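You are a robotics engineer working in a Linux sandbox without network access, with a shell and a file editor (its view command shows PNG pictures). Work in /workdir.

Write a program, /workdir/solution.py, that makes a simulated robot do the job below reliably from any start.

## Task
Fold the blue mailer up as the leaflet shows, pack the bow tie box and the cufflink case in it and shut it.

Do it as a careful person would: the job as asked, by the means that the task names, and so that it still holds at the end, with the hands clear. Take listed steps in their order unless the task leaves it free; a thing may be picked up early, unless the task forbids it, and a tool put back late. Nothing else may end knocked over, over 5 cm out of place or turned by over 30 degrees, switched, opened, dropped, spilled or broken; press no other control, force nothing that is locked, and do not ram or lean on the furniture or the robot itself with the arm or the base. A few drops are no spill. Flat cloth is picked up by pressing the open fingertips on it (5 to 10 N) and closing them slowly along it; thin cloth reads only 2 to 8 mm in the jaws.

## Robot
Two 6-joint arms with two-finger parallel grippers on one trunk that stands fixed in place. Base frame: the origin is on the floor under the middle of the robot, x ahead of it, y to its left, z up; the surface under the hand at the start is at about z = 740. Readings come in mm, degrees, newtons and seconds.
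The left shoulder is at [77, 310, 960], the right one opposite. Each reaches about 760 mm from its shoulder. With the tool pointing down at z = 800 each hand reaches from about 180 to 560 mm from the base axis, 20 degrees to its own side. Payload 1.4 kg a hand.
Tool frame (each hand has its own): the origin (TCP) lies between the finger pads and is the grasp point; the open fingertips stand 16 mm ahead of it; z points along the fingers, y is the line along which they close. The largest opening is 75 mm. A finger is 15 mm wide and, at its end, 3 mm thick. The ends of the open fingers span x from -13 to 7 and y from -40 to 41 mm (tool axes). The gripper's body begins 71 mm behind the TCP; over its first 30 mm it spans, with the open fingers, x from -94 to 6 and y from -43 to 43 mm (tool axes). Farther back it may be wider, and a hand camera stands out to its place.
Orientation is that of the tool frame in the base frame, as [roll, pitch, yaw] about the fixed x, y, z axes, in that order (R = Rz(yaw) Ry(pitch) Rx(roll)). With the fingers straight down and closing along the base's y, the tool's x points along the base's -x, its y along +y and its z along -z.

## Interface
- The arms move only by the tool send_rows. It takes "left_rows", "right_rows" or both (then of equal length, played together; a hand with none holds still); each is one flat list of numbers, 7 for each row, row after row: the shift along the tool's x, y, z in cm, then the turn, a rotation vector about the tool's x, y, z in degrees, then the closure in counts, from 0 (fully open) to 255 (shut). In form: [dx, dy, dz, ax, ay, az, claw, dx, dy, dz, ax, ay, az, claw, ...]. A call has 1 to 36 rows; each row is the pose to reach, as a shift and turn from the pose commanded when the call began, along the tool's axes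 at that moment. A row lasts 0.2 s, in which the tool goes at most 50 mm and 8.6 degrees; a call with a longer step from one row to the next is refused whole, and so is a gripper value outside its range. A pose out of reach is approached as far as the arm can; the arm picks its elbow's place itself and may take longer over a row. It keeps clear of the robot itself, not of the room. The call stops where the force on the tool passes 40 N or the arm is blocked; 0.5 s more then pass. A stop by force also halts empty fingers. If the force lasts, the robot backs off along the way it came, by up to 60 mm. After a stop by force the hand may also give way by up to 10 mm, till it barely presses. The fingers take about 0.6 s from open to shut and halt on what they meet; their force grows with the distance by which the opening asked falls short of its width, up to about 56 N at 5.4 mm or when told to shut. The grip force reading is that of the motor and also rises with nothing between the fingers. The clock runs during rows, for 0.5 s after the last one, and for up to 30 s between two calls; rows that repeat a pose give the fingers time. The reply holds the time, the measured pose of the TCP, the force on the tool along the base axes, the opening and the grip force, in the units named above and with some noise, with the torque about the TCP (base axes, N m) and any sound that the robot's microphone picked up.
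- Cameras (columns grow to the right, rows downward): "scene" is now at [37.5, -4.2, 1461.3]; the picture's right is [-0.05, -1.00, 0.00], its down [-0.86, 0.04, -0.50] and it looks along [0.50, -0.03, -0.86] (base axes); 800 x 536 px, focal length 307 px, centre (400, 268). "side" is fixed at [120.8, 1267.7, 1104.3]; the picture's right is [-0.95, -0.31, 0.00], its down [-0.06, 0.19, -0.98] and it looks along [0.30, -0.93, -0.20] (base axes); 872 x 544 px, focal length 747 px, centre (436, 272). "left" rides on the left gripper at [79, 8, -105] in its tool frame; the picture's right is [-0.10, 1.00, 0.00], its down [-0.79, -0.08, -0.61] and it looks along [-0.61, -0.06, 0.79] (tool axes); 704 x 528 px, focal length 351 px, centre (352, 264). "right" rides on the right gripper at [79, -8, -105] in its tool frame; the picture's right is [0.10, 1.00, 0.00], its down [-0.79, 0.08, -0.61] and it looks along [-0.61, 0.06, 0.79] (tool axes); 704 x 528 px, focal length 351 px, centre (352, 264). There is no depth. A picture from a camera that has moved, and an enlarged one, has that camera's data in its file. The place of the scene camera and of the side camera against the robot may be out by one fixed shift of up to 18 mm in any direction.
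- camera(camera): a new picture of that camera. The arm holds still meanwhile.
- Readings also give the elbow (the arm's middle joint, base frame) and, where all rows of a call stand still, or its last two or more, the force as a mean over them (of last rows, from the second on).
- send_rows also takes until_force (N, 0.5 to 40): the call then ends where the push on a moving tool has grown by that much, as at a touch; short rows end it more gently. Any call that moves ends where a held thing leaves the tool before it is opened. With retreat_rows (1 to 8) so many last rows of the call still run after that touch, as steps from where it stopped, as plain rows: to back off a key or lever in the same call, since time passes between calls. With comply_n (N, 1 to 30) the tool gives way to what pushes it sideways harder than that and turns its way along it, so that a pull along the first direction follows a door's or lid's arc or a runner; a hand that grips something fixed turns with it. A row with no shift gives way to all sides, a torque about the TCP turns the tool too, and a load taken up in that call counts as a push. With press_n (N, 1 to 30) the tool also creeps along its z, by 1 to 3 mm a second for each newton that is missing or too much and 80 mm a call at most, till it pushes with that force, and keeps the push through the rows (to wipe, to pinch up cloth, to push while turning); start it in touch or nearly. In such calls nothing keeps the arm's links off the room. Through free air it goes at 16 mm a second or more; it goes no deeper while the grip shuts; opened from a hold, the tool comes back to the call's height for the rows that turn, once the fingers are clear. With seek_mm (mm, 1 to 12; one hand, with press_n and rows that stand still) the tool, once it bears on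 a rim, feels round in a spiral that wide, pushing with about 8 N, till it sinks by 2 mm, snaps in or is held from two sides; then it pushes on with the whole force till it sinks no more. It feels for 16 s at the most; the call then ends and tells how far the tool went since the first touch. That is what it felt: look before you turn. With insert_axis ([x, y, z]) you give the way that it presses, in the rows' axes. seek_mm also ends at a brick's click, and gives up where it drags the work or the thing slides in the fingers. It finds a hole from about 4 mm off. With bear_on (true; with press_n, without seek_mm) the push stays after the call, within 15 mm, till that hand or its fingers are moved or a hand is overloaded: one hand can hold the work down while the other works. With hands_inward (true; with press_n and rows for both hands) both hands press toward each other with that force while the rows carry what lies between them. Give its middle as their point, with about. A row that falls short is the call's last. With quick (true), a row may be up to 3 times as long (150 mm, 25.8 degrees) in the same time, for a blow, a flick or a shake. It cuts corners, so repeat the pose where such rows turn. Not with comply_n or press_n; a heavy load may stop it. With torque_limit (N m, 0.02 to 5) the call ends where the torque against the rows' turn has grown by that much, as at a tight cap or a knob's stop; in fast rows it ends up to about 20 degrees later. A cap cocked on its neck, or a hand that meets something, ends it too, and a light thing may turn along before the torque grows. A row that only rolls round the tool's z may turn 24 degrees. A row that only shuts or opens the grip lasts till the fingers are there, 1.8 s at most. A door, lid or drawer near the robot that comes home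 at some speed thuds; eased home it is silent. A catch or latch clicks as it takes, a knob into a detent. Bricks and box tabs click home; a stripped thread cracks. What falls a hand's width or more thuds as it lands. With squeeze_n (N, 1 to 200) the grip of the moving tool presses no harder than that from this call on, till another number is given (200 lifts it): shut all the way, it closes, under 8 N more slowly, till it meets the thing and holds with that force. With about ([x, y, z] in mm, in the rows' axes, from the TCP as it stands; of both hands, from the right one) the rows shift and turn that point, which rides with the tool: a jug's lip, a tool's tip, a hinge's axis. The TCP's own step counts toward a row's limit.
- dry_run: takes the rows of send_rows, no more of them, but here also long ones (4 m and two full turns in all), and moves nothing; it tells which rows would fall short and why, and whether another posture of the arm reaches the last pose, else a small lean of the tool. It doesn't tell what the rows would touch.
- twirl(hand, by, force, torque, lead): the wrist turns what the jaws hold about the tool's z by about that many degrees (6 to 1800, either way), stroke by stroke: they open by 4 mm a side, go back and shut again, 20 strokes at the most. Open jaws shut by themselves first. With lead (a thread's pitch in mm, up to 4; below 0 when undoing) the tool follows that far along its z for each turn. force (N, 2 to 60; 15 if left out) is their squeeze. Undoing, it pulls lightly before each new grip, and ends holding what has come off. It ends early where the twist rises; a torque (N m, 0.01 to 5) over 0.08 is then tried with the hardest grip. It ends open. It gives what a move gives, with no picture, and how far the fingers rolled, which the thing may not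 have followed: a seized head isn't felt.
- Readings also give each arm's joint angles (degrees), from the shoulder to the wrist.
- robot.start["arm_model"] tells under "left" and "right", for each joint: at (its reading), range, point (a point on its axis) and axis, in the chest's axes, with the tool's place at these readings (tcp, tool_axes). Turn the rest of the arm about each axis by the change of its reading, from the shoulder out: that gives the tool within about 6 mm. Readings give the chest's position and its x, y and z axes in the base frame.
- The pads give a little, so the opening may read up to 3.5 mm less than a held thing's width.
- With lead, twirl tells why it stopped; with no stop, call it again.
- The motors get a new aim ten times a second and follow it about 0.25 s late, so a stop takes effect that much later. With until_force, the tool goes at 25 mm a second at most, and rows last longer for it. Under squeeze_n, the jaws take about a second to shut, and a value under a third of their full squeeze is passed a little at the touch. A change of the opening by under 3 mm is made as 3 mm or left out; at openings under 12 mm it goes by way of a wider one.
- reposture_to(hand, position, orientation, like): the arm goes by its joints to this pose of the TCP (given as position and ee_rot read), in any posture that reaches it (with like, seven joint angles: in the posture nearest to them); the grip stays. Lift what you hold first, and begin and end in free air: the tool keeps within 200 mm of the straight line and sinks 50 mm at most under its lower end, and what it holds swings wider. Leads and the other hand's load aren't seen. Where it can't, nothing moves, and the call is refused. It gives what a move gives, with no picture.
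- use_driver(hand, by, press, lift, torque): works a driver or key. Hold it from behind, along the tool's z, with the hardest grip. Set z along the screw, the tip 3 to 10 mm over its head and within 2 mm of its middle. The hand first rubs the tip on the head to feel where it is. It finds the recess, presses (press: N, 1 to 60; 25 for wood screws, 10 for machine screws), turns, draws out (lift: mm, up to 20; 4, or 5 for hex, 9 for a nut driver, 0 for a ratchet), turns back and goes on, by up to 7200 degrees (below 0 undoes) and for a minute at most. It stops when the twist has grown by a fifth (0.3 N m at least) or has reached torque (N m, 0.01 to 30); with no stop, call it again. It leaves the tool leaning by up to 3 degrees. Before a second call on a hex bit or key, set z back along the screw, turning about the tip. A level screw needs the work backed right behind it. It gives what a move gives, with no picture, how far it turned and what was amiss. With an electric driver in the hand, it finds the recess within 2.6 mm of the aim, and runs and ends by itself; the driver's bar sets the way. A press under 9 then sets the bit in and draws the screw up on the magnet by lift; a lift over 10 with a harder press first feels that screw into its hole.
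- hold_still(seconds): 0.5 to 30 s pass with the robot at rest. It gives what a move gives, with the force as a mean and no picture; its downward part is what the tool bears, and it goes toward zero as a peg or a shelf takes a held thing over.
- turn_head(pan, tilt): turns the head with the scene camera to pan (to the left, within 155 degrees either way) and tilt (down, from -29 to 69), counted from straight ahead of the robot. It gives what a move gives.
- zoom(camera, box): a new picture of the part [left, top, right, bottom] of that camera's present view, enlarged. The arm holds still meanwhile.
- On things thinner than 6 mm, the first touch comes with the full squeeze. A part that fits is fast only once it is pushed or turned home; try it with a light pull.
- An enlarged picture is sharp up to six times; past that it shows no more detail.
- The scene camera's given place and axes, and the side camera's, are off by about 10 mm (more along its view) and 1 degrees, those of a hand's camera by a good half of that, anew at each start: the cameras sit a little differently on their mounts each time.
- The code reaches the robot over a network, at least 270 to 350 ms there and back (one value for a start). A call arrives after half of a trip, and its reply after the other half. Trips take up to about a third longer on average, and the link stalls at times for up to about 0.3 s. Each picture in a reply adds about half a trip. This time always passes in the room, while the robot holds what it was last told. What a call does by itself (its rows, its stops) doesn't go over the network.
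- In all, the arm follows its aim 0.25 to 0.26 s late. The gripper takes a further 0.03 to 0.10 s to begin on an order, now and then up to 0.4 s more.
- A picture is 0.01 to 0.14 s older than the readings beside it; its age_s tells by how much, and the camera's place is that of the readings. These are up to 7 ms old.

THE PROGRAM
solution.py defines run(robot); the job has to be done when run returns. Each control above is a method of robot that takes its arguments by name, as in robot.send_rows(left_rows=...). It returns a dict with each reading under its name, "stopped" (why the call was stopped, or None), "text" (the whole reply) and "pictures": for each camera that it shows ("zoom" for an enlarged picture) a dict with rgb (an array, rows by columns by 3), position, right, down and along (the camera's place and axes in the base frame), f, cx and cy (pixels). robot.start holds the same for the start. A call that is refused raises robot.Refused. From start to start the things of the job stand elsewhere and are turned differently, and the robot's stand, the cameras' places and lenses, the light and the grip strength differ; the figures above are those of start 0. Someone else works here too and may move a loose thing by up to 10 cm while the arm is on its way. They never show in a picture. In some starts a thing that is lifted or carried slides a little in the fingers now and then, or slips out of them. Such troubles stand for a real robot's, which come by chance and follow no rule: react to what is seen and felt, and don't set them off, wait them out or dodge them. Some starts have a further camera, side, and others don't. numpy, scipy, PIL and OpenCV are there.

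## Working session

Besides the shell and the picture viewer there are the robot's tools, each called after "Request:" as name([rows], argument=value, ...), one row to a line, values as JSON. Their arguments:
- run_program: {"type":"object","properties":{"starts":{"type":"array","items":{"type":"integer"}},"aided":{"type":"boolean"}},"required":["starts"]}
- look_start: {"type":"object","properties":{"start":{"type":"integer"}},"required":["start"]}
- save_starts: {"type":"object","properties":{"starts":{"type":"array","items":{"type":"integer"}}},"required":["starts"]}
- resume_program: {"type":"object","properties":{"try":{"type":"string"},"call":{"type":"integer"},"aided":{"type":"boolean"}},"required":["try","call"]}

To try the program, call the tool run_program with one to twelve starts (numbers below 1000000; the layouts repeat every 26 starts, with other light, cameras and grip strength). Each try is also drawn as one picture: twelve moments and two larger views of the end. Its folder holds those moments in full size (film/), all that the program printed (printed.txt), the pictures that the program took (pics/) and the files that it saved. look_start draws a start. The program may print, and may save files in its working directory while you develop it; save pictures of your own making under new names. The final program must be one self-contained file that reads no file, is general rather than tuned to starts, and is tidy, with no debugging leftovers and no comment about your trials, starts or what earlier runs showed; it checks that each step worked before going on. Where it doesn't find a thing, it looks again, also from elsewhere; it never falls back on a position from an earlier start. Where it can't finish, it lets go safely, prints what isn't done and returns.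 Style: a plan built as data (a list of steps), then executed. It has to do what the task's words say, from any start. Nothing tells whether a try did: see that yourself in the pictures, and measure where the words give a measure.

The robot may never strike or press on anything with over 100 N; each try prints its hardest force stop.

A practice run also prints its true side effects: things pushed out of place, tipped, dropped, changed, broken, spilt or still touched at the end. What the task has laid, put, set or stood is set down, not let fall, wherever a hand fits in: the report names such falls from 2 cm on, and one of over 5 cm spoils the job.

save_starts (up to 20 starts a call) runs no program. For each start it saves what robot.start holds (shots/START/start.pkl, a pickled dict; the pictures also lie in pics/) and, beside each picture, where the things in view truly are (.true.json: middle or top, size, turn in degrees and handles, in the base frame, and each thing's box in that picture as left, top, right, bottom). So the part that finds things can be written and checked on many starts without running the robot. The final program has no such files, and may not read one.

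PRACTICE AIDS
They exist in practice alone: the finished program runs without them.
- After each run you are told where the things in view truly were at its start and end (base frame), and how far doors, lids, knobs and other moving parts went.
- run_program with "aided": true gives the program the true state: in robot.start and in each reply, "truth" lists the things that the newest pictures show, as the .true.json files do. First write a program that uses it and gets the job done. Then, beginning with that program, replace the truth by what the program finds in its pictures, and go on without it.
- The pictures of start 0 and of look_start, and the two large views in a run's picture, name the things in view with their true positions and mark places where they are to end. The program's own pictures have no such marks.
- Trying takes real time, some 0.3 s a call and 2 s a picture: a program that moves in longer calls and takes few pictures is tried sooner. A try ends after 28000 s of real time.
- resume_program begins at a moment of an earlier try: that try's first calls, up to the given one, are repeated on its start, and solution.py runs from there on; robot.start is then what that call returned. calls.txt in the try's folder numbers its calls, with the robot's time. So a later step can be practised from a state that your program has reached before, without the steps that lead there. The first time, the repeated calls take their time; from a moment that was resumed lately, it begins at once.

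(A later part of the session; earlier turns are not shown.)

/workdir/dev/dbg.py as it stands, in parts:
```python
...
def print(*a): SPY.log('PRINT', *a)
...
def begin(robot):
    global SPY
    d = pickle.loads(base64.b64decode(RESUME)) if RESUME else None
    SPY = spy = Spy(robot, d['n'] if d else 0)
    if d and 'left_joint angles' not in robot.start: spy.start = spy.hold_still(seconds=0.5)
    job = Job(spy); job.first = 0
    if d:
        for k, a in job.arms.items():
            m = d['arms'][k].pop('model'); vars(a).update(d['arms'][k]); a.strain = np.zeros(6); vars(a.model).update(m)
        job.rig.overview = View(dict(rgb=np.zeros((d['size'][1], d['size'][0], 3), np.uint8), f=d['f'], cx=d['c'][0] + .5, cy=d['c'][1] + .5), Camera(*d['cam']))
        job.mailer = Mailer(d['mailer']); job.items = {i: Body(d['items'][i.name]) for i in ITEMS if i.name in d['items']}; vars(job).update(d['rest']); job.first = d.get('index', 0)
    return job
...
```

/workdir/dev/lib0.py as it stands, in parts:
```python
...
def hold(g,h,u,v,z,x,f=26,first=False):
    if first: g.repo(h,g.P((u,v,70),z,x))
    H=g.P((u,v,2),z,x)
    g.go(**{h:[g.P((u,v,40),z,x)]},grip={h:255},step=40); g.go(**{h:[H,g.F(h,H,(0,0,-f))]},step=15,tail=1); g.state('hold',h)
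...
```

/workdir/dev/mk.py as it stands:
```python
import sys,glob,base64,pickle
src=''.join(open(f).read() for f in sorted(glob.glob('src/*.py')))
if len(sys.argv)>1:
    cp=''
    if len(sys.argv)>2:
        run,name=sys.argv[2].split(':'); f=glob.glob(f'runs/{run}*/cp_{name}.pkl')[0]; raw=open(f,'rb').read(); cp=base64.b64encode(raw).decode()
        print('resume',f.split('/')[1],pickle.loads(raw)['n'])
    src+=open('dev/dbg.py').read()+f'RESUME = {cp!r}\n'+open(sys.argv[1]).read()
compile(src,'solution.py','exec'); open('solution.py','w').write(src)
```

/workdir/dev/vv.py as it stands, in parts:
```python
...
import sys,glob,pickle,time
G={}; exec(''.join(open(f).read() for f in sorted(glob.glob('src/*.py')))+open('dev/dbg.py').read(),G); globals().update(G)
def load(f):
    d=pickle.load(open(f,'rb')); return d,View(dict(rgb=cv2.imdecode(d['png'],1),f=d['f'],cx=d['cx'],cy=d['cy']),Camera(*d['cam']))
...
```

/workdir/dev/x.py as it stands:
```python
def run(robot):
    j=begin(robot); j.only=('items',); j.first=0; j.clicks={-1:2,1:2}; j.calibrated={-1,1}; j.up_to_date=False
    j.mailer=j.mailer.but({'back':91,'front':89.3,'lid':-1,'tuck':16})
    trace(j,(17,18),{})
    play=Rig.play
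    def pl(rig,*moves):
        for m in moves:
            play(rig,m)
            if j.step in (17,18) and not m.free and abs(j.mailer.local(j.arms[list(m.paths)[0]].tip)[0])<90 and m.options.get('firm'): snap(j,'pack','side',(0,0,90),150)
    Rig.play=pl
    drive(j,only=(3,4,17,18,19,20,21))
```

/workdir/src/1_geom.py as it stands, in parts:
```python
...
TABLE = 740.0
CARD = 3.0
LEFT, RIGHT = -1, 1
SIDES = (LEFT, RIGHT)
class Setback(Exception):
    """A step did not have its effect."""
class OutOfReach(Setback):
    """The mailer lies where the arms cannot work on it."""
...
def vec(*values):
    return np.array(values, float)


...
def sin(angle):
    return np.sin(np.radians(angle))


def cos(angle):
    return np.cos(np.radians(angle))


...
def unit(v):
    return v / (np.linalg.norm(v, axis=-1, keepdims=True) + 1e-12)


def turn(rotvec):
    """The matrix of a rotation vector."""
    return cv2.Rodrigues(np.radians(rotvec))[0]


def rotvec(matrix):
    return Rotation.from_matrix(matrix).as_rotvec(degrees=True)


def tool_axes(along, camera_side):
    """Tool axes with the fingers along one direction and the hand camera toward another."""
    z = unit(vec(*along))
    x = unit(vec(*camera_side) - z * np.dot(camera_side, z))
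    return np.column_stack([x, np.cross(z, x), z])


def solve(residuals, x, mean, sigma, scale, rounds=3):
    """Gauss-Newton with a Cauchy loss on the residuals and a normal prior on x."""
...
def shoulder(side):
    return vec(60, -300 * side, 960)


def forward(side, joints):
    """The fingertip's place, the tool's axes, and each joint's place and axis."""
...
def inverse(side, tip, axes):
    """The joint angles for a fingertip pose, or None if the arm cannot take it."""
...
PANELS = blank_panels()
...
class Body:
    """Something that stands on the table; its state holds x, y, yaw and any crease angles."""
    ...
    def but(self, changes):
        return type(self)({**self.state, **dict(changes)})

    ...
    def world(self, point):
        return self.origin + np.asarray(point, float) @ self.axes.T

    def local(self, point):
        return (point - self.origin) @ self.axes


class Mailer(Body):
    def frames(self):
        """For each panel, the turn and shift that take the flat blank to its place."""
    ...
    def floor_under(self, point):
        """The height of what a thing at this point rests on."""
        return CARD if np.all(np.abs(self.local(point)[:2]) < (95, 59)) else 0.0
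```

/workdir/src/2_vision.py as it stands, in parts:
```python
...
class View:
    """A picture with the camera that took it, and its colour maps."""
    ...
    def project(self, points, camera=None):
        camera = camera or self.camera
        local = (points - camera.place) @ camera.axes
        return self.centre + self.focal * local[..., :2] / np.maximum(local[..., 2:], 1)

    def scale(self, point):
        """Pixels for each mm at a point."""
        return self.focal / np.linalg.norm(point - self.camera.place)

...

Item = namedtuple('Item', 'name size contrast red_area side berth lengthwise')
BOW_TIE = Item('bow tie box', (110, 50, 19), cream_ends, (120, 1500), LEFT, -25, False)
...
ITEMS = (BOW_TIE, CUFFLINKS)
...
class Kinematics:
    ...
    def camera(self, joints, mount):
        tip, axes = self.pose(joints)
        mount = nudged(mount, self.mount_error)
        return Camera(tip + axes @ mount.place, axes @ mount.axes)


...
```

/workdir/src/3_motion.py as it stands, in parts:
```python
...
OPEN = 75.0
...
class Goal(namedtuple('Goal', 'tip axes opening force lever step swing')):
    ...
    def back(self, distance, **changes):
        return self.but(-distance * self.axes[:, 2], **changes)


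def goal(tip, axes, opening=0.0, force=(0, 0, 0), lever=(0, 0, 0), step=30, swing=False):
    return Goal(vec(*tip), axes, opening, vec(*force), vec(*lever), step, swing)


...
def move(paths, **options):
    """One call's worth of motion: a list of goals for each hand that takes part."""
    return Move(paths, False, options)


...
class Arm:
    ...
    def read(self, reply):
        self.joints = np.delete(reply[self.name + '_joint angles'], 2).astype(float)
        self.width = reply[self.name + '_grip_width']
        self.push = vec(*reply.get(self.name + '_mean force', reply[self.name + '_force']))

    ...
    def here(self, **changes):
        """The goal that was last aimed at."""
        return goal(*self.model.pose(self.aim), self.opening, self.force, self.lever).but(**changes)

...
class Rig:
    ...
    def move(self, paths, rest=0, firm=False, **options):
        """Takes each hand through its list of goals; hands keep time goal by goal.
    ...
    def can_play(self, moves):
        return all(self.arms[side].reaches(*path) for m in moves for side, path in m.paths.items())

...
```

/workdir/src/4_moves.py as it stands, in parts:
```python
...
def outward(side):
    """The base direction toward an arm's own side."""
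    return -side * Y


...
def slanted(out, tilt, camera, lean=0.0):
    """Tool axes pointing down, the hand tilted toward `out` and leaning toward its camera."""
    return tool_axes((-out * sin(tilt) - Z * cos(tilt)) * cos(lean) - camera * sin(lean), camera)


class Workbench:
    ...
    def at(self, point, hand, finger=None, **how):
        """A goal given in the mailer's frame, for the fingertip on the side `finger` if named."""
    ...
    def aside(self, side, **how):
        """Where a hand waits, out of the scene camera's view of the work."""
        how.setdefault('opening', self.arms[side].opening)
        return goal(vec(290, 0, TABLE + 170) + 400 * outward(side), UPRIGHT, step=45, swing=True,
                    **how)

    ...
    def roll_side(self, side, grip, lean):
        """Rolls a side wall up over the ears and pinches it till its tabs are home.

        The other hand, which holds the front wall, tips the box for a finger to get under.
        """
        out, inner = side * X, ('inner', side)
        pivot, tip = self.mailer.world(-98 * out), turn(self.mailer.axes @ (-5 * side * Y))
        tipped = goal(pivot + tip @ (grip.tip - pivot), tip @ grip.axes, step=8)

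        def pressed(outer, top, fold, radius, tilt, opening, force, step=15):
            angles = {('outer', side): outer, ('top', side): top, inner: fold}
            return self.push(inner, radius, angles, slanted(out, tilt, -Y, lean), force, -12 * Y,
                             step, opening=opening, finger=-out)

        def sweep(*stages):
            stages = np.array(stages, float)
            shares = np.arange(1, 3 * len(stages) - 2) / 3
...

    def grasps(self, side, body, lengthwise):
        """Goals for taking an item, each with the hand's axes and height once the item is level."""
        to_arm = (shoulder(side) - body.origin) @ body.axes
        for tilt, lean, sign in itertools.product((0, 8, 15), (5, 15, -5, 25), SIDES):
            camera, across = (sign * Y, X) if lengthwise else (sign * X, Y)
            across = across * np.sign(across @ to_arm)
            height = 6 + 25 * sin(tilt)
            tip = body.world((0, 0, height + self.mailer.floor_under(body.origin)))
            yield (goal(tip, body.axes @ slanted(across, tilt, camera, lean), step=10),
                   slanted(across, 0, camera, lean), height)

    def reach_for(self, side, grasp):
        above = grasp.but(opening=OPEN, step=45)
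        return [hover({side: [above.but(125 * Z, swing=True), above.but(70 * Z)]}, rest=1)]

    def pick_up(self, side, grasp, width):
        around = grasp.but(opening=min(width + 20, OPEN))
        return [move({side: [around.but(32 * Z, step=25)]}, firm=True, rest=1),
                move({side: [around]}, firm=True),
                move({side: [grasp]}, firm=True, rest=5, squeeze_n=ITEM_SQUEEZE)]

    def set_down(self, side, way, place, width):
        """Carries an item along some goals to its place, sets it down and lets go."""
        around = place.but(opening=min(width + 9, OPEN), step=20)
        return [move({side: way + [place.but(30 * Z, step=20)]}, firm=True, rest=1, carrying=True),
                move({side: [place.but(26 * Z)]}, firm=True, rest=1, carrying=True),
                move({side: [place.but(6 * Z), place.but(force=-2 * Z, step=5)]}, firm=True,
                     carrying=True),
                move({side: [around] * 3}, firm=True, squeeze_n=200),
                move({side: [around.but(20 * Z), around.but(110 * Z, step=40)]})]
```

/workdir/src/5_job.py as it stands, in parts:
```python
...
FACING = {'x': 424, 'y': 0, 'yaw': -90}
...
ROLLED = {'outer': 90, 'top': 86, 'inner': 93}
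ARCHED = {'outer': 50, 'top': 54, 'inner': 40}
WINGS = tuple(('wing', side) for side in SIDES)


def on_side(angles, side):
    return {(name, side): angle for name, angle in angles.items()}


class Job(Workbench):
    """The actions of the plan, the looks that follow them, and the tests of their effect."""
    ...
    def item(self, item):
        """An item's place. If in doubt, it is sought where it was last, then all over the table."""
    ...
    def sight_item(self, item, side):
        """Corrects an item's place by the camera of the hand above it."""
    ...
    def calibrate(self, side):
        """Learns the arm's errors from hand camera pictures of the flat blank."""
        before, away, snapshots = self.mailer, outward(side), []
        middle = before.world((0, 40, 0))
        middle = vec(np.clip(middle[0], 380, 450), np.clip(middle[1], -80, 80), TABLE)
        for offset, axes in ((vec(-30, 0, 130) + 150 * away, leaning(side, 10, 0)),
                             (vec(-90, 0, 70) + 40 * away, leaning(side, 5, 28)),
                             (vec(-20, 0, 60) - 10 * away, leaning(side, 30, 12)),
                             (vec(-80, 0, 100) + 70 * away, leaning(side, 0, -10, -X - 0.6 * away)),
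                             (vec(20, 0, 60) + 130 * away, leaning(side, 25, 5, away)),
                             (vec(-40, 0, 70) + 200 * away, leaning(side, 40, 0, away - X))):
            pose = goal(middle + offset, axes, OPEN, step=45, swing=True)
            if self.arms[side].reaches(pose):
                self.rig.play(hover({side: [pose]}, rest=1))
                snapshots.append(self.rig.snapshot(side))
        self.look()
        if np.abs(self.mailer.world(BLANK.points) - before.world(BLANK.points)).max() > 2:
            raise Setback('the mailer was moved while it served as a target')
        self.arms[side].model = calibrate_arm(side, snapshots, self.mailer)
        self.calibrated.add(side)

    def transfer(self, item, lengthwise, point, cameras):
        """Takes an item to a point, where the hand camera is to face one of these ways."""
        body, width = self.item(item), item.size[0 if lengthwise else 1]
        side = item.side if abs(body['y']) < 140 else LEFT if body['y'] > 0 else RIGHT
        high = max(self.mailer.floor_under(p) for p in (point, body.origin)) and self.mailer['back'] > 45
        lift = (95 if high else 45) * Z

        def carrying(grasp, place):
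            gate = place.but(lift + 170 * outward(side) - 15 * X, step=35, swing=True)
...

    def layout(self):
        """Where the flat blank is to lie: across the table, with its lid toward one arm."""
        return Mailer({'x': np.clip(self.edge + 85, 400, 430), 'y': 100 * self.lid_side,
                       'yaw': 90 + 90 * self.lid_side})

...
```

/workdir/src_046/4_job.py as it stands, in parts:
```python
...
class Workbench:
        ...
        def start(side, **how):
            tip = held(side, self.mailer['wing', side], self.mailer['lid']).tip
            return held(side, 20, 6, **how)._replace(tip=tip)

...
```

View /workdir/view/s.png

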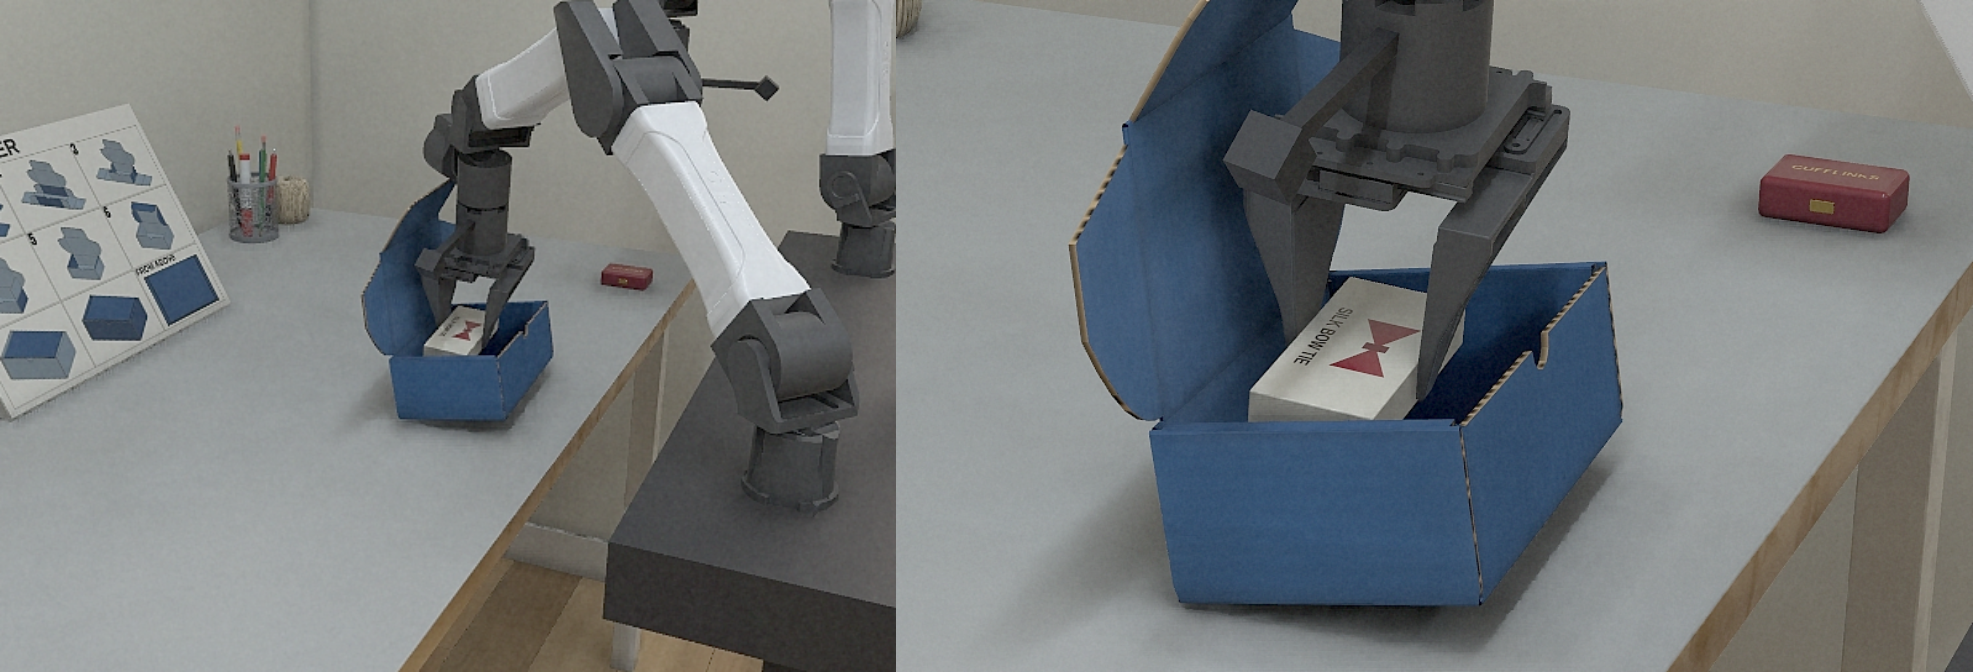

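```bash
cd /workdir && cat > /tmp/wr.py <<'EOF'
import sys,glob,pickle
exec(''.join(open(f).read() for f in sorted(glob.glob('src/*.py'))))
ims=[]
for n in range(40):
    s=pickle.load(open(f'shots/{n}/start.pkl','rb'))
    if 'side' not in s['pictures']: continue
    v=View(s['pictures']['side']); j=np.delete(s['left_joint angles'],2).astype(float)
    tip,axes,h=forward(LEFT,j); w=h[4][0]; a5=h[4][1]*LEFT
    if v.camera.place[1]<0:
        j=np.delete(s['right_joint angles'],2).astype(float); tip,axes,h=forward(RIGHT,j); w=h[4][0]; a5=h[4][1]*RIGHT
    c=v.project(w); r=int(190*v.scale(w)); k=600/(2*r)
    M=np.array([[k,0,300-k*c[0]],[0,k,250-k*c[1]]])
    im=cv2.warpAffine(v.rgb[:,:,::-1],M,(600,600),flags=cv2.INTER_CUBIC); im=((im/255.)**0.6*255).astype(np.uint8)
    P=lambda p: tuple(int(x) for x in M@np.append(v.project(p),1))
    for d in range(-80,81,20): cv2.circle(im,P(w+d*a5),2,(0,0,255) if d else (0,255,255),-1)
    for d in range(0,183,20): cv2.circle(im,P(tip+axes@vec(-44,0,-d)),2,(0,255,0),-1)
    cv2.circle(im,P(h[3][0]),3,(255,0,0),-1); cv2.circle(im,P(tip),3,(255,0,255),-1)
    cv2.putText(im,'%d %s'%(n,np.round(a5,2)),(5,20),0,.6,(0,255,255),1)
    ims.append(im)
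    if len(ims)==6: break
cv2.imwrite('view/s.png',np.vstack([np.hstack(ims[:3]),np.hstack(ims[3:])]))
EOF
python3 /tmp/wr.py
```

```text
(no output)
```

View /workdir/view/s.png

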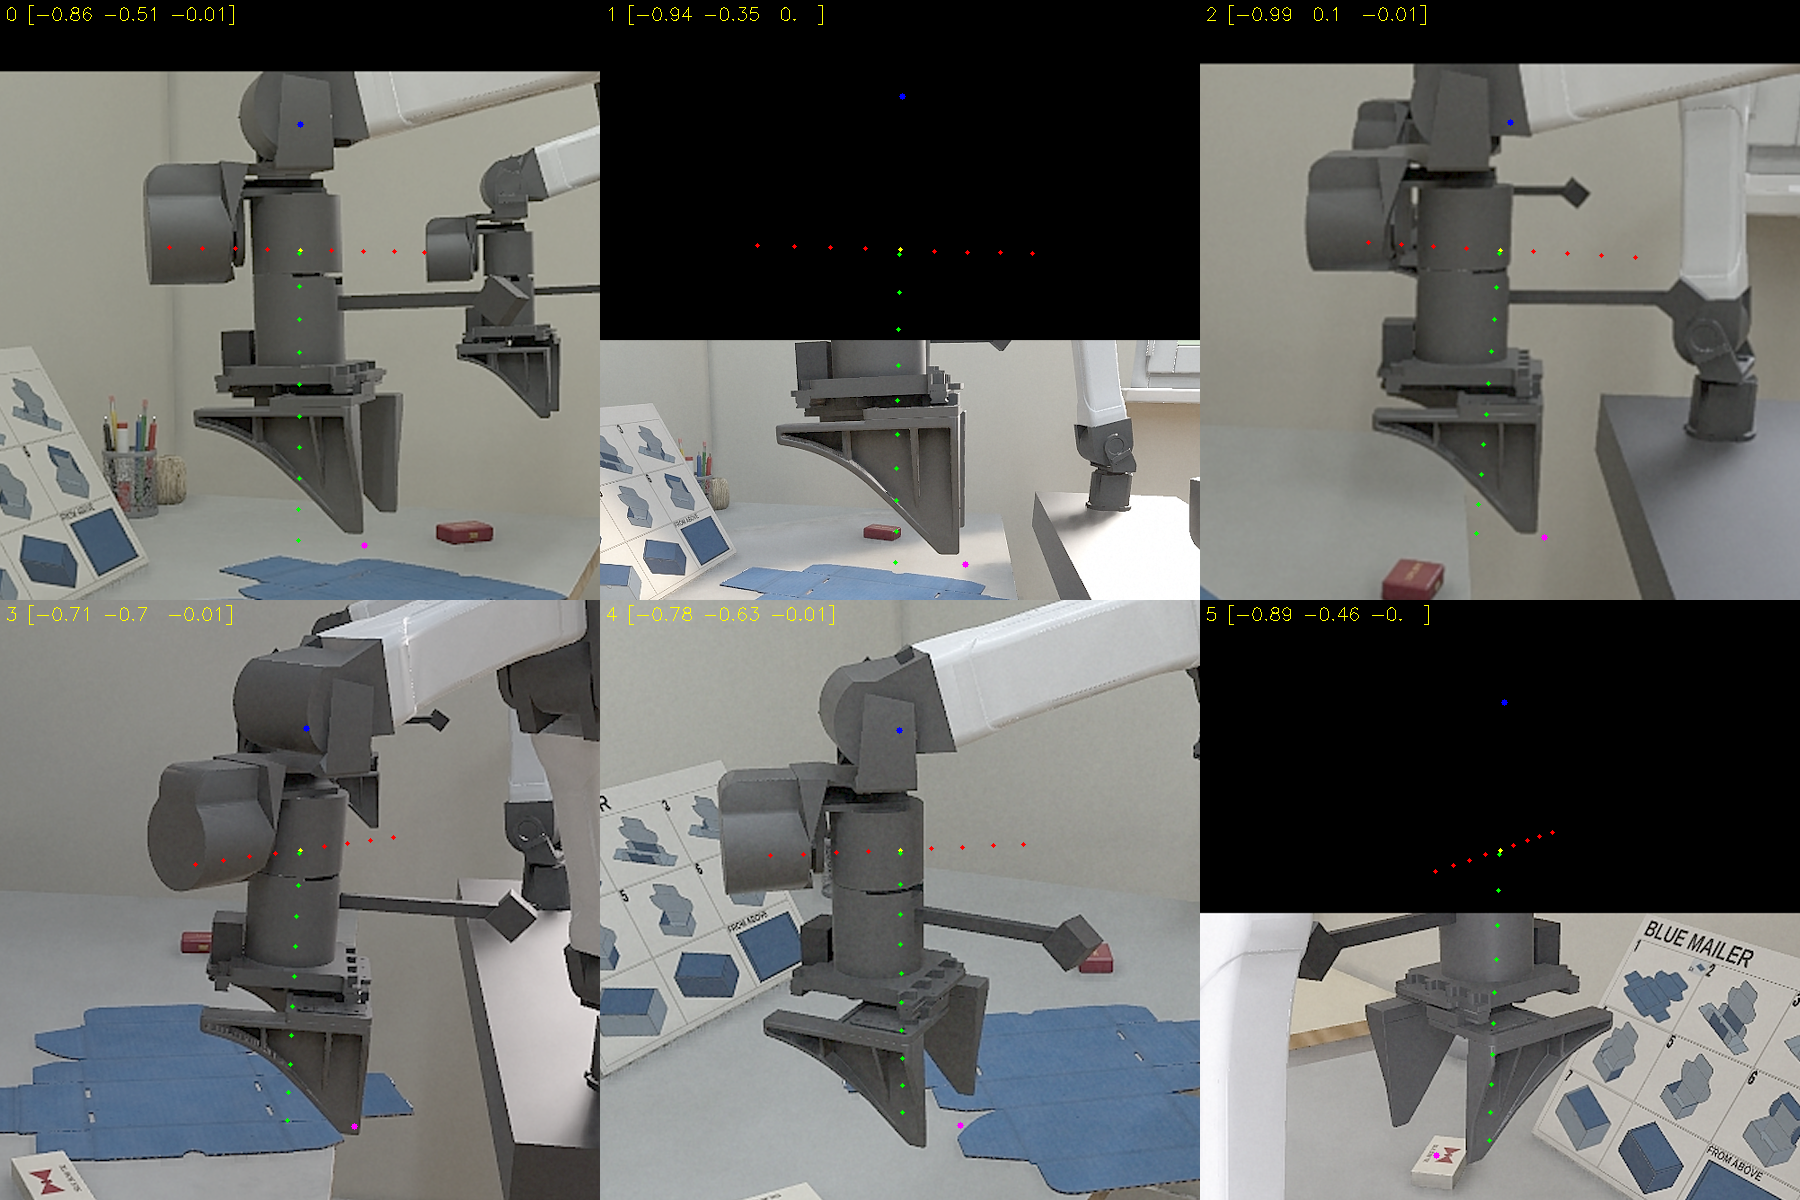

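```bash
cd /workdir
cat > dev/clear.py <<'EOF'
"""offline clearance of hand + wrist against the mailer"""
import sys,glob
exec(''.join(open(f).read() for f in sorted(glob.glob('src/*.py'))))
np.set_printoptions(precision=1,suppress=True,linewidth=200)
def cyl(c,ax,r,a,b,n=5):
    ax=unit(ax); e=unit(np.cross(ax,vec(.3,.5,.8))); f=np.cross(ax,e)
    return np.array([c+ax*t+rr*(e*cos(k)+f*sin(k)) for t in np.linspace(a,b,n) for k in range(0,360,15) for rr in ((r,r/2) if t in (a,b) else (r,))])
def hand_parts(w):
    F=[]
    for d in np.linspace(0,70,15):
        x0=np.interp(d,(0,34,48,60,70),(-6,-38,-59,-95,-95)); t=np.interp(d,(0,29,66,70),(2.2,6.5,24,24))
        for x in np.linspace(x0,6,8):
            tt=t*np.interp(x,(x0,-6),(.4,1)) if x0<-6 else t
            F+=[(x,s*(w/2+y),-d) for s in (-1,1) for y in (0,tt/2,tt)]
    body=[(x,y,-d) for x in np.linspace(-94,6,11) for y in np.linspace(-43,43,7) for d in (80,90,100)]
    cam=[(79+x,y,-121+z) for x in (-18,0,18) for y in (-20,0,20) for z in (-18,0,18)]+[(x,0,-150+ (x+15)*.2) for x in range(-15,70,8)]
    return dict(finger=np.array(F),body=np.array(body,float),col=cyl(vec(-44,0,0),-Z,29,100,220,9),cam=np.array(cam,float))
def parts(side,joints,w,item=None):
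    tip,axes,h=forward(side,joints); P={k:tip+v@axes.T for k,v in hand_parts(w).items()}
    a5=-h[4][1]*side*-1
    a5=a5*np.sign(a5@np.cross(h[3][1],h[4][0]-h[3][0]))
    P['motor']=cyl(h[4][0],a5,31,35,89); P['j4']=cyl(h[3][0],h[3][1],36,-36,36); P['fore']=cyl(h[3][0],h[2][0]-h[3][0],38,20,250,12)
    if item is not None: P['item']=tip+item@axes.T
    return P
def clearance(m,P,skip=()):
    out={}
    fr=m.frames()
    for k,p in P.items():
        best=(1e9,None)
        for name,(axes,origin) in fr.items():
            if name in skip: continue
            q=(p-origin)@axes; o=PANELS[name].outline; inward=unit(np.roll(o,-1,0)-o)[:,::-1]*vec(-1,1)
            out_d=np.maximum(-(q[:,:2]@inward.T-np.sum(o*inward,1)).min(1),0); d=np.hypot(out_d,np.maximum(np.abs(q[:,2]-1.5)-1.5,0)).min()
            if d<best[0]: best=(d,name)
        out[k]=best
    return out
def along(side,goals,n=6):
    for a,b in zip(goals,goals[1:]):
        ja,jb=(inverse(side,g.tip,g.axes) for g in (a,b))
        for s in np.linspace(0,1,n*(3 if b.swing else 1)+1)[1:]:
            yield (None if ja is None or jb is None else ja+(jb-ja)*s if b.swing else inverse(side,a.tip+(b.tip-a.tip)*s,a.axes@turn(s*rotvec(a.axes.T@b.axes)))),b
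def worst(m,side,goals,w=None,item=None,skip=('floor',)):
    W={}
    for j,g in along(side,goals):
        if j is None: return 'UNREACHABLE'
        for k,v in clearance(m,parts(side,j,g.opening if w is None or g.opening else w,item),skip).items():
            if v[0]<W.get(k,(1e9,))[0]: W[k]=v
    return fmt(W)
def fmt(W): return ' '.join('%s %.0f(%s)'%(k,d,n if isinstance(n,str) else 'lr'[n[1]>0]+n[0][:2]) for k,(d,n) in W.items() if d<30)
BOX={'front':89.3,'back':89,'lid':0,'tuck':17,**on_side(ROLLED,-1),**on_side(ROLLED,1),**{(w+' ear',s):90 for w in ('front','back') for s in SIDES}}
EOF
cat > /tmp/c1.py <<'EOF'
exec(open('dev/clear.py').read())
m=Mailer({**FACING,**BOX})
tip,axes,h=forward(LEFT,inverse(LEFT,vec(424,25,780),tool_axes(-Z,Y))); P=parts(LEFT,inverse(LEFT,vec(424,25,780),tool_axes(-Z,Y)),50); print('motor dir',P['motor'].mean(0)-h[4][0])
for u in (-15,15):
 for tilt in (15,20,25,30):
  for lean in (-5,5,15):
    hand=m.axes@slanted(-Y,tilt,-X,lean)
    g=goal(m.world((u,4+25*cos(tilt)-6*sin(tilt),3+25*sin(tilt)+6*cos(tilt))),hand,58)
    print('bow',u,tilt,lean,worst(m,LEFT,[g.back(90),g]))
for u in (0,20):
 for lean in (15,20,25,30):
  for v in (-24,-14):
    hand=m.axes@slanted(X,0,-Y,lean)
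    g=goal(m.world((u,v,10)),hand,73)
    print('cuf',u,lean,v,worst(m,RIGHT,[g.back(90),g]), '|', worst(m,RIGHT,[g.but(90*Z),g]))
EOF
python3 /tmp/c1.py
```

```text
motor dir [-46.6  40.9   0. ]
bow -15 15 -5 finger 0(lid) body 6(rin) col 30(lid) j4 22(tuck)
bow -15 15 5 finger 0(lid) body 12(lid)
bow -15 15 15 finger 0(lid) body 11(lid) cam 21(lto)
bow -15 20 -5 finger 3(back) body 4(rin)
bow -15 20 5 finger 3(back) body 18(front)
bow -15 20 15 finger 3(back) body 18(front) cam 19(lto)
bow -15 25 -5 finger 1(front) body 4(rin) col 30(front)
bow -15 25 5 finger 1(front) body 11(front) cam 28(lto)
bow -15 25 15 finger 1(front) body 11(front) cam 16(lto)
bow -15 30 -5 finger 0(front) body 3(front) col 22(front)
bow -15 30 5 finger 0(front) body 3(front) col 28(front) cam 24(lto)
bow -15 30 15 finger 0(front) body 3(front) cam 13(lto)
bow 15 15 -5 finger 0(lid) body 5(rto) col 30(lid) j4 22(tuck)
bow 15 15 5 finger 0(lid) body 12(lid)
bow 15 15 15 finger 0(lid) body 11(lid) cam 14(lto)
bow 15 20 -5 finger 0(rou) body 1(rto) col 28(rto)
bow 15 20 5 finger 0(rin) body 14(rto) cam 28(lto)
bow 15 20 15 finger 3(back) body 18(front) cam 12(lto)
bow 15 25 -5 finger 0(rou) body 0(rto) col 25(rto)
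bow 15 25 5 finger 0(rin) body 9(rto) cam 25(lto)
bow 15 25 15 finger 1(front) body 11(front) cam 11(lto)
bow 15 30 -5 finger 0(front) body 0(rfr) col 22(rto)
bow 15 30 5 finger 0(rin) body 3(front) col 28(front) cam 22(lto)
bow 15 30 15 finger 0(front) body 3(front) cam 9(lou)
cuf 0 15 -24 finger 7(lid) body 13(lid) | finger 7(lid) body 13(tuck)
cuf 0 15 -14 finger 0(lid) body 3(lid) col 29(lid) j4 29(tuck) | finger 0(lid) body 3(tuck) col 23(tuck) j4 29(tuck)
cuf 0 20 -24 finger 6(front) body 15(front) | finger 6(front) body 15(front)
cuf 0 20 -14 finger 4(lid) body 13(lid) | finger 4(lid) body 11(tuck)
cuf 0 25 -24 finger 1(front) body 12(front) | finger 1(front) body 12(front)
cuf 0 25 -14 finger 10(front) body 13(front) | finger 10(front) body 13(front)
cuf 0 30 -24 finger 0(front) body 11(front) | finger 0(front) body 11(front)
cuf 0 30 -14 finger 4(front) body 8(front) | finger 4(front) body 8(front)
cuf 20 15 -24 finger 7(lid) body 13(lid) | finger 7(lid) body 13(tuck)
cuf 20 15 -14 finger 0(lid) body 3(lid) col 29(lid) j4 30(tuck) | finger 0(lid) body 3(tuck) col 23(tuck) j4 30(tuck)
cuf 20 20 -24 finger 6(front) body 15(front) | finger 6(front) body 15(front)
cuf 20 20 -14 finger 4(lid) body 13(lid) | finger 4(lid) body 11(tuck)
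cuf 20 25 -24 finger 1(front) body 12(front) | finger 1(front) body 12(front)
cuf 20 25 -14 finger 10(front) body 13(front) | finger 10(front) body 13(front)
cuf 20 30 -24 finger 0(front) body 11(front) | finger 0(front) body 11(front)
cuf 20 30 -14 finger 4(front) body 8(front) | finger 4(front) body 8(front)
```

```bash
cd /workdir && sed -i 's/a5=a5\*np.sign(a5@np.cross(h\[3\]\[1\],h\[4\]\[0\]-h\[3\]\[0\]))/a5=-a5*np.sign(a5@np.cross(h[3][1],h[4][0]-h[3][0]))/' dev/clear.py && python3 /tmp/c1.py
```

```text
motor dir [ 46.6 -40.9  -0. ]
bow -15 15 -5 finger 0(lid) body 6(rin) col 30(lid) motor 1(tuck) j4 22(tuck)
bow -15 15 5 finger 0(lid) body 12(lid) motor 0(tuck)
bow -15 15 15 finger 0(lid) body 11(lid) cam 21(lto) motor 0(tuck)
bow -15 20 -5 finger 3(back) body 4(rin) motor 9(tuck)
bow -15 20 5 finger 3(back) body 18(front) motor 6(tuck)
bow -15 20 15 finger 3(back) body 18(front) cam 19(lto) motor 4(tuck)
bow -15 25 -5 finger 1(front) body 4(rin) col 30(front) motor 25(tuck)
bow -15 25 5 finger 1(front) body 11(front) cam 28(lto) motor 23(tuck)
bow -15 25 15 finger 1(front) body 11(front) cam 16(lto) motor 22(tuck)
bow -15 30 -5 finger 0(front) body 3(front) col 22(front)
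bow -15 30 5 finger 0(front) body 3(front) col 28(front) cam 24(lto)
bow -15 30 15 finger 0(front) body 3(front) cam 13(lto)
bow 15 15 -5 finger 0(lid) body 5(rto) col 30(lid) motor 12(rwi) j4 22(tuck)
bow 15 15 5 finger 0(lid) body 12(lid) motor 0(tuck)
bow 15 15 15 finger 0(lid) body 11(lid) cam 14(lto) motor 0(tuck)
bow 15 20 -5 finger 0(rou) body 1(rto) col 28(rto) motor 25(rwi)
bow 15 20 5 finger 0(rin) body 14(rto) cam 28(lto) motor 7(tuck)
bow 15 20 15 finger 3(back) body 18(front) cam 12(lto) motor 6(tuck)
bow 15 25 -5 finger 0(rou) body 0(rto) col 25(rto)
bow 15 25 5 finger 0(rin) body 9(rto) cam 25(lto) motor 25(tuck)
bow 15 25 15 finger 1(front) body 11(front) cam 11(lto) motor 24(tuck)
bow 15 30 -5 finger 0(front) body 0(rfr) col 22(rto)
bow 15 30 5 finger 0(rin) body 3(front) col 28(front) cam 22(lto)
bow 15 30 15 finger 0(front) body 3(front) cam 9(lou)
cuf 0 15 -24 finger 7(lid) body 13(lid) motor 0(tuck) | finger 7(lid) body 13(tuck) motor 0(tuck)
cuf 0 15 -14 finger 0(lid) body 3(lid) col 29(lid) motor 0(tuck) j4 29(tuck) | finger 0(lid) body 3(tuck) col 23(tuck) motor 0(tuck) j4 29(tuck)
cuf 0 20 -24 finger 6(front) body 15(front) motor 11(tuck) | finger 6(front) body 15(front) motor 4(tuck)
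cuf 0 20 -14 finger 4(lid) body 13(lid) motor 1(tuck) | finger 4(lid) body 11(tuck) motor 0(tuck)
cuf 0 25 -24 finger 1(front) body 12(front) motor 28(tuck) | finger 1(front) body 12(front) motor 22(tuck)
cuf 0 25 -14 finger 10(front) body 13(front) motor 18(tuck) | finger 10(front) body 13(front) motor 12(tuck)
cuf 0 30 -24 finger 0(front) body 11(front) | finger 0(front) body 11(front)
cuf 0 30 -14 finger 4(front) body 8(front) | finger 4(front) body 8(front) motor 30(tuck)
cuf 20 15 -24 finger 7(lid) body 13(lid) motor 0(tuck) | finger 7(lid) body 13(tuck) motor 0(tuck)
cuf 20 15 -14 finger 0(lid) body 3(lid) col 29(lid) motor 0(tuck) j4 30(tuck) | finger 0(lid) body 3(tuck) col 23(tuck) motor 0(tuck) j4 30(tuck)
cuf 20 20 -24 finger 6(front) body 15(front) motor 10(tuck) | finger 6(front) body 15(front) motor 3(tuck)
cuf 20 20 -14 finger 4(lid) body 13(lid) motor 0(tuck) | finger 4(lid) body 11(tuck) motor 0(tuck)
cuf 20 25 -24 finger 1(front) body 12(front) motor 26(tuck) | finger 1(front) body 12(front) motor 21(tuck)
cuf 20 25 -14 finger 10(front) body 13(front) motor 16(tuck) | finger 10(front) body 13(front) motor 11(tuck)
cuf 20 30 -24 finger 0(front) body 11(front) | finger 0(front) body 11(front)
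cuf 20 30 -14 finger 4(front) body 8(front) | finger 4(front) body 8(front) motor 28(tuck)
```

```bash
cd /workdir && python3 - <<'EOF'
import re
def sub(p,a,b,n=1):
    s=open(p).read(); assert s.count(a)>=1,(p,a); open(p,'w').write(s.replace(a,b) if n==0 else s.replace(a,b,n))
def cut(p,a,b,new):
    s=open(p).read(); i=s.index(a); k=s.index(b,i) if b else len(s); open(p,'w').write(s[:i]+new+s[k:])
open('dev/ed.py','w').write('''def sub(p,a,b,n=1):
    p=P(p); s=open(p).read(); assert s.count(a)>=1,(p,a); open(p,'w').write(s.replace(a,b) if n==0 else s.replace(a,b,n))
def cut(p,a,b,new):
    p=P(p); s=open(p).read(); i=s.index(a); k=s.index(b,i+1) if b else len(s); open(p,'w').write(s[:i]+new+s[k:])
def P(p):
    import glob
    return glob.glob(f'src/{p}_*.py')[0] if isinstance(p,int) else p
''')
exec(open('dev/ed.py').read())
cut(2,"Item = namedtuple","ITEMS =","""Item = namedtuple('Item', 'name size contrast red_area side')
BOW_TIE = Item('bow tie box', (110, 50, 19), cream_ends, (120, 1500), LEFT)
CUFFLINKS = Item('cufflink case', (65, 44.5, 21.5), red_ends, (1300, 7000), RIGHT)
""")
sub(3,"""        return self.but(-distance * self.axes[:, 2], **changes)
""","""        return self.but(-distance * self.axes[:, 2], **changes)

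    def turned(self, pivot, spin, **changes):
        return self.but(tip=pivot + turn(spin) @ (self.tip - pivot), axes=turn(spin) @ self.axes,
                        **changes)
""")
sub(4,"""        pivot, tip = self.mailer.world(-98 * out), turn(self.mailer.axes @ (-5 * side * Y))
        tipped = goal(pivot + tip @ (grip.tip - pivot), tip @ grip.axes, step=8)
""","""        tipped = grip.turned(self.mailer.world(-98 * out), self.mailer.axes @ (-5 * side * Y), step=8)
""")
sub(4,"HUB = ","""Hold = namedtuple('Hold', 'lengthwise leans offset')
HUB = """)
cut(4,"    def grasps(","    def reach_for","""    def grasps(self, side, body, hold):
        \"\"\"Goals for taking an item, each with the hand's lean and its height on the item.\"\"\"
        to_arm = (shoulder(side) - body.origin) @ body.axes
        for tilt, lean, sign in itertools.product((0, 8, 15), hold.leans, SIDES):
            camera, across = (sign * Y, X) if hold.lengthwise else (sign * X, Y)
            hand = body.axes @ slanted(across * np.sign(across @ to_arm), tilt, camera, lean)
            height = 6 + 25 * sin(tilt)
            tip = (height + self.mailer.floor_under(body.origin)) * Z - hold.offset * camera
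            yield goal(body.world(tip), hand, step=10), lean, height

""")
cut(4,"    def set_down(",None,"""    def set_down(self, side, route, width):
        \"\"\"Carries an item along a route, sets it down at the end, lets go and draws back.\"\"\"
        *way, place = route
        up = unit(way[-1].tip - place.tip)
        around = place.but(opening=min(width + 7, OPEN), step=20)
        return [move({side: way + [place.but(30 * up, step=20)]}, firm=True, rest=1, carrying=True),
                move({side: [place.but(24 * up)]}, firm=True, rest=1, carrying=True),
                move({side: [place.but(6 * up), place.but(force=-2 * Z, step=5)]}, firm=True,
                     carrying=True),
                move({side: [around] * 3}, firm=True, squeeze_n=200),
                move({side: [around.but(20 * up), around.but(85 * up, step=35)]})]
""")
cut(5,"    def transfer(","    def layout","""    def transfer(self, item, hold, routes):
        \"\"\"Takes an item along the first route that the arm can follow, and tells which arm.

        A route is made for the hand's lean and its height on the item.
        \"\"\"
        body, width = self.item(item), item.size[0 if hold.lengthwise else 1]
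        side = item.side if abs(body['y']) < 140 else LEFT if body['y'] > 0 else RIGHT

        def lifted(grasp):
            return [grasp.but(15 * Z), grasp.but(40 * Z, step=25)]

        for make, (index, (grasp, lean, height)) in itertools.product(
                routes, enumerate(self.grasps(side, body, hold))):
            route = make(side, lean, height)
            if self.rig.can_play(self.reach_for(side, grasp) + self.pick_up(side, grasp, width)
                                 + self.set_down(side, lifted(grasp) + route, width)):
                break
        else:
            raise OutOfReach(f'the {item.name} is out of reach')
        self.rig.play(*self.reach_for(side, grasp))
        grasp = list(self.grasps(side, self.sight_item(item, side), hold))[index][0]
        self.rig.play(*self.pick_up(side, grasp, width))
        if abs(self.arms[side].width - width) > 6:
            raise Setback(f'the {item.name} is not between the fingers')
        self.items[item] = body.but(zip('xy', route[-1].tip))
        try:
            self.rig.play(*self.set_down(side, lifted(grasp) + route, width))
        except Setback:
            arm = self.arms[side]
            if arm.opening == 0 and abs(arm.width - width) < 6:
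                up = arm.here().but(max(route[0].tip[2] - arm.tip[2], 0) * Z)
                home = [up, route[0], grasp.but(40 * Z, step=35, swing=True), grasp]
                self.rig.play(*self.set_down(side, home, width))
            raise
        return side

    def park(self, item):
        \"\"\"Moves an item to the side of the table, clear of the blank and the hands.\"\"\"
        def route(spin, side, lean, height):
            point = vec(max(self.edge + 80, 370), 0, TABLE + height) + 465 * outward(side)
            place = goal(point, slanted(X, 0, turn(spin * Z) @ outward(side), lean), step=10)
            return [place.but(40 * Z, step=35, swing=True), place]

        self.transfer(item, Hold(False, (5, 15, -5, 25), 0),
                      [functools.partial(route, spin) for spin in (0, 30, -30, 60, -60, 90, -90)])

    def pack(self, item):
        \"\"\"Sets an item in the box, with the hand slanted so that its wrist clears the lid.\"\"\"
        berth = BERTHS[item]

        def route(side, lean, height):
            level = self.at(berth.place + height * Z - berth.hold.offset * berth.camera,
                            slanted(X, 0, berth.camera, lean), step=10)
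            place = level.turned(self.mailer.world(berth.place - item.size[1] / 2 * Y),
                                 self.mailer.axes @ X * berth.tilt)
            above = place.but(self.mailer.axes @ berth.entry, step=30)
            if self.mailer.floor_under(self.items[item].origin):
                return [place.but(40 * Z), place]
            return [above.but(170 * outward(side), step=35, swing=True), above, place]

        try:
            side = self.transfer(item, berth.hold, [route])
        except OutOfReach:
            return self.park(item)
        self.rig.play(move({side: [self.arms[side].here().but(170 * outward(side), step=45)]}))

""")
sub(5,"""WINGS = tuple(('wing', side) for side in SIDES)
""","""WINGS = tuple(('wing', side) for side in SIDES)
Berth = namedtuple('Berth', 'place camera hold tilt entry')
BERTHS = {BOW_TIE: Berth(vec(-15, 29, CARD), -X, Hold(False, (8, 15), 0), 22, vec(0, -30, 85)),
          CUFFLINKS: Berth(vec(10, -24, CARD), -Y, Hold(True, (27,), 10), 0, vec(0, 0, 85))}
""")
sub(5,"""        return np.abs(u).max() < 85 and v.min() > -50 and v.max() < 60 \\
            and abs(u.mean() - item.berth) < 6""","""        return np.abs(u).max() < 84 and v.min() > -52 and v.max() < 62""")
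EOF
cat > /tmp/c2.py <<'EOF'
exec(open('dev/clear.py').read())
class R: 
    start={f'{n}_{k}':v for n in ('left','right') for k,v in (('joint angles',[0,20,0,80,70,90,0]),('grip_width',75),('force',[0,0,0]))}
for edge in (200,330):
 for item in ITEMS:
  j=Job(R()); j.mailer=m=Mailer({**FACING,**BOX}); j.edge=edge; j.unsure=set()
  j.items={item:Body({'x':max(edge+80,370),'y':-465*item.side,'yaw':90})}
  side=item.side; G=[j.aside(side)]
  def play(*moves):
    for mv in moves:
        G.extend(mv.paths[side]); a=j.arms[side]; g=G[-1]; a.aim=a.solve(g.tip,g.axes); a.opening=g.opening; a.width=item.size[0 if BERTHS[item].hold.lengthwise else 1]
  j.rig.play=play; j.sight_item=lambda i,s:j.items[i]
  j.pack(item); G.append(j.aside(side))
  print(item.name,edge)
  for a,b in zip(G,G[1:]):
    w=worst(m,side,[a,b],j.arms[side].width)
    if w: print('   ',m.local(b.tip),b.opening,w)
EOF
python3 /tmp/c2.py
```

```text
bow tie box 200
    [-15.   -5.1 102.9] 0.0 finger 23(lto)
    [-15.   14.9  46.2] 0.0 finger 17(front) motor 17(tuck)
    [-15.   16.9  40.6] 0.0 finger 14(front) body 29(front) motor 15(tuck)
    [-15.   22.9  23.6] 0.0 finger 10(back) body 17(front) motor 13(tuck)
    [-15.   24.9  17.9] 0.0 finger 7(back) body 15(front) cam 26(lto) motor 12(tuck)
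    [-15.   24.9  17.9] 57 finger 4(back) body 15(front) cam 26(lto) motor 12(tuck)
    [-15.   24.9  17.9] 57 finger 4(back) body 15(front) cam 26(lto) motor 12(tuck)
    [-15.   24.9  17.9] 57 finger 4(back) body 15(front) cam 26(lto) motor 12(tuck)
    [-15.   18.3  36.8] 57 finger 5(back) body 16(front) cam 29(lto) motor 12(tuck)
    [-15.   -3.4  98.1] 57 finger 14(front) motor 17(tuck)
    [-185.    -3.4   98.1] 57 finger 17(lto)
cufflink case 200
    [ 10. -14.  94.] 0.0 finger 14(tuck) body 19(tuck)
    [ 10. -14.  39.] 0.0 finger 16(lid) body 22(tuck) motor 19(tuck)
    [ 10. -14.  33.] 0.0 finger 16(lid) body 27(lid) motor 18(tuck)
    [ 10. -14.  15.] 0.0 finger 9(front) body 15(front) motor 19(tuck)
    [ 10. -14.   9.] 0.0 finger 7(front) body 9(front) motor 23(tuck)
    [ 10. -14.   9.] 72 finger 7(front) body 9(front) motor 24(tuck)
    [ 10. -14.   9.] 72 finger 7(front) body 9(front) motor 24(tuck)
    [ 10. -14.   9.] 72 finger 7(front) body 9(front) motor 24(tuck)
    [ 10. -14.  29.] 72 finger 8(front) body 13(front) motor 19(tuck)
    [ 10. -14.  94.] 72 finger 14(tuck) body 19(tuck) motor 19(tuck)
    [180. -14.  94.] 72 finger 14(tuck) body 19(tuck)
bow tie box 330
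    [-15.   -5.1 102.9] 0.0 finger 23(lto)
    [-15.   14.9  46.2] 0.0 finger 17(front) motor 17(tuck)
    [-15.   16.9  40.6] 0.0 finger 14(front) body 29(front) motor 15(tuck)
    [-15.   22.9  23.6] 0.0 finger 10(back) body 17(front) motor 13(tuck)
    [-15.   24.9  17.9] 0.0 finger 7(back) body 15(front) cam 26(lto) motor 12(tuck)
    [-15.   24.9  17.9] 57 finger 4(back) body 15(front) cam 26(lto) motor 12(tuck)
    [-15.   24.9  17.9] 57 finger 4(back) body 15(front) cam 26(lto) motor 12(tuck)
    [-15.   24.9  17.9] 57 finger 4(back) body 15(front) cam 26(lto) motor 12(tuck)
    [-15.   18.3  36.8] 57 finger 5(back) body 16(front) cam 29(lto) motor 12(tuck)
    [-15.   -3.4  98.1] 57 finger 14(front) motor 17(tuck)
    [-185.    -3.4   98.1] 57 finger 17(lto)
cufflink case 330
    [180. -14.  94.] 0.0 finger 30(rwi)
    [ 10. -14.  94.] 0.0 finger 14(tuck) body 19(tuck)
    [ 10. -14.  39.] 0.0 finger 16(lid) body 22(tuck) motor 19(tuck)
    [ 10. -14.  33.] 0.0 finger 16(lid) body 27(lid) motor 18(tuck)
    [ 10. -14.  15.] 0.0 finger 9(front) body 15(front) motor 19(tuck)
    [ 10. -14.   9.] 0.0 finger 7(front) body 9(front) motor 23(tuck)
    [ 10. -14.   9.] 72 finger 7(front) body 9(front) motor 24(tuck)
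    [ 10. -14.   9.] 72 finger 7(front) body 9(front) motor 24(tuck)
    [ 10. -14.   9.] 72 finger 7(front) body 9(front) motor 24(tuck)
    [ 10. -14.  29.] 72 finger 8(front) body 13(front) motor 19(tuck)
    [ 10. -14.  94.] 72 finger 14(tuck) body 19(tuck) motor 19(tuck)
    [180. -14.  94.] 72 finger 14(tuck) body 19(tuck)
```

```bash
cd /workdir && python3 dev/mk.py dev/x.py 040:box
```

```text
resume 040_start4 156
```

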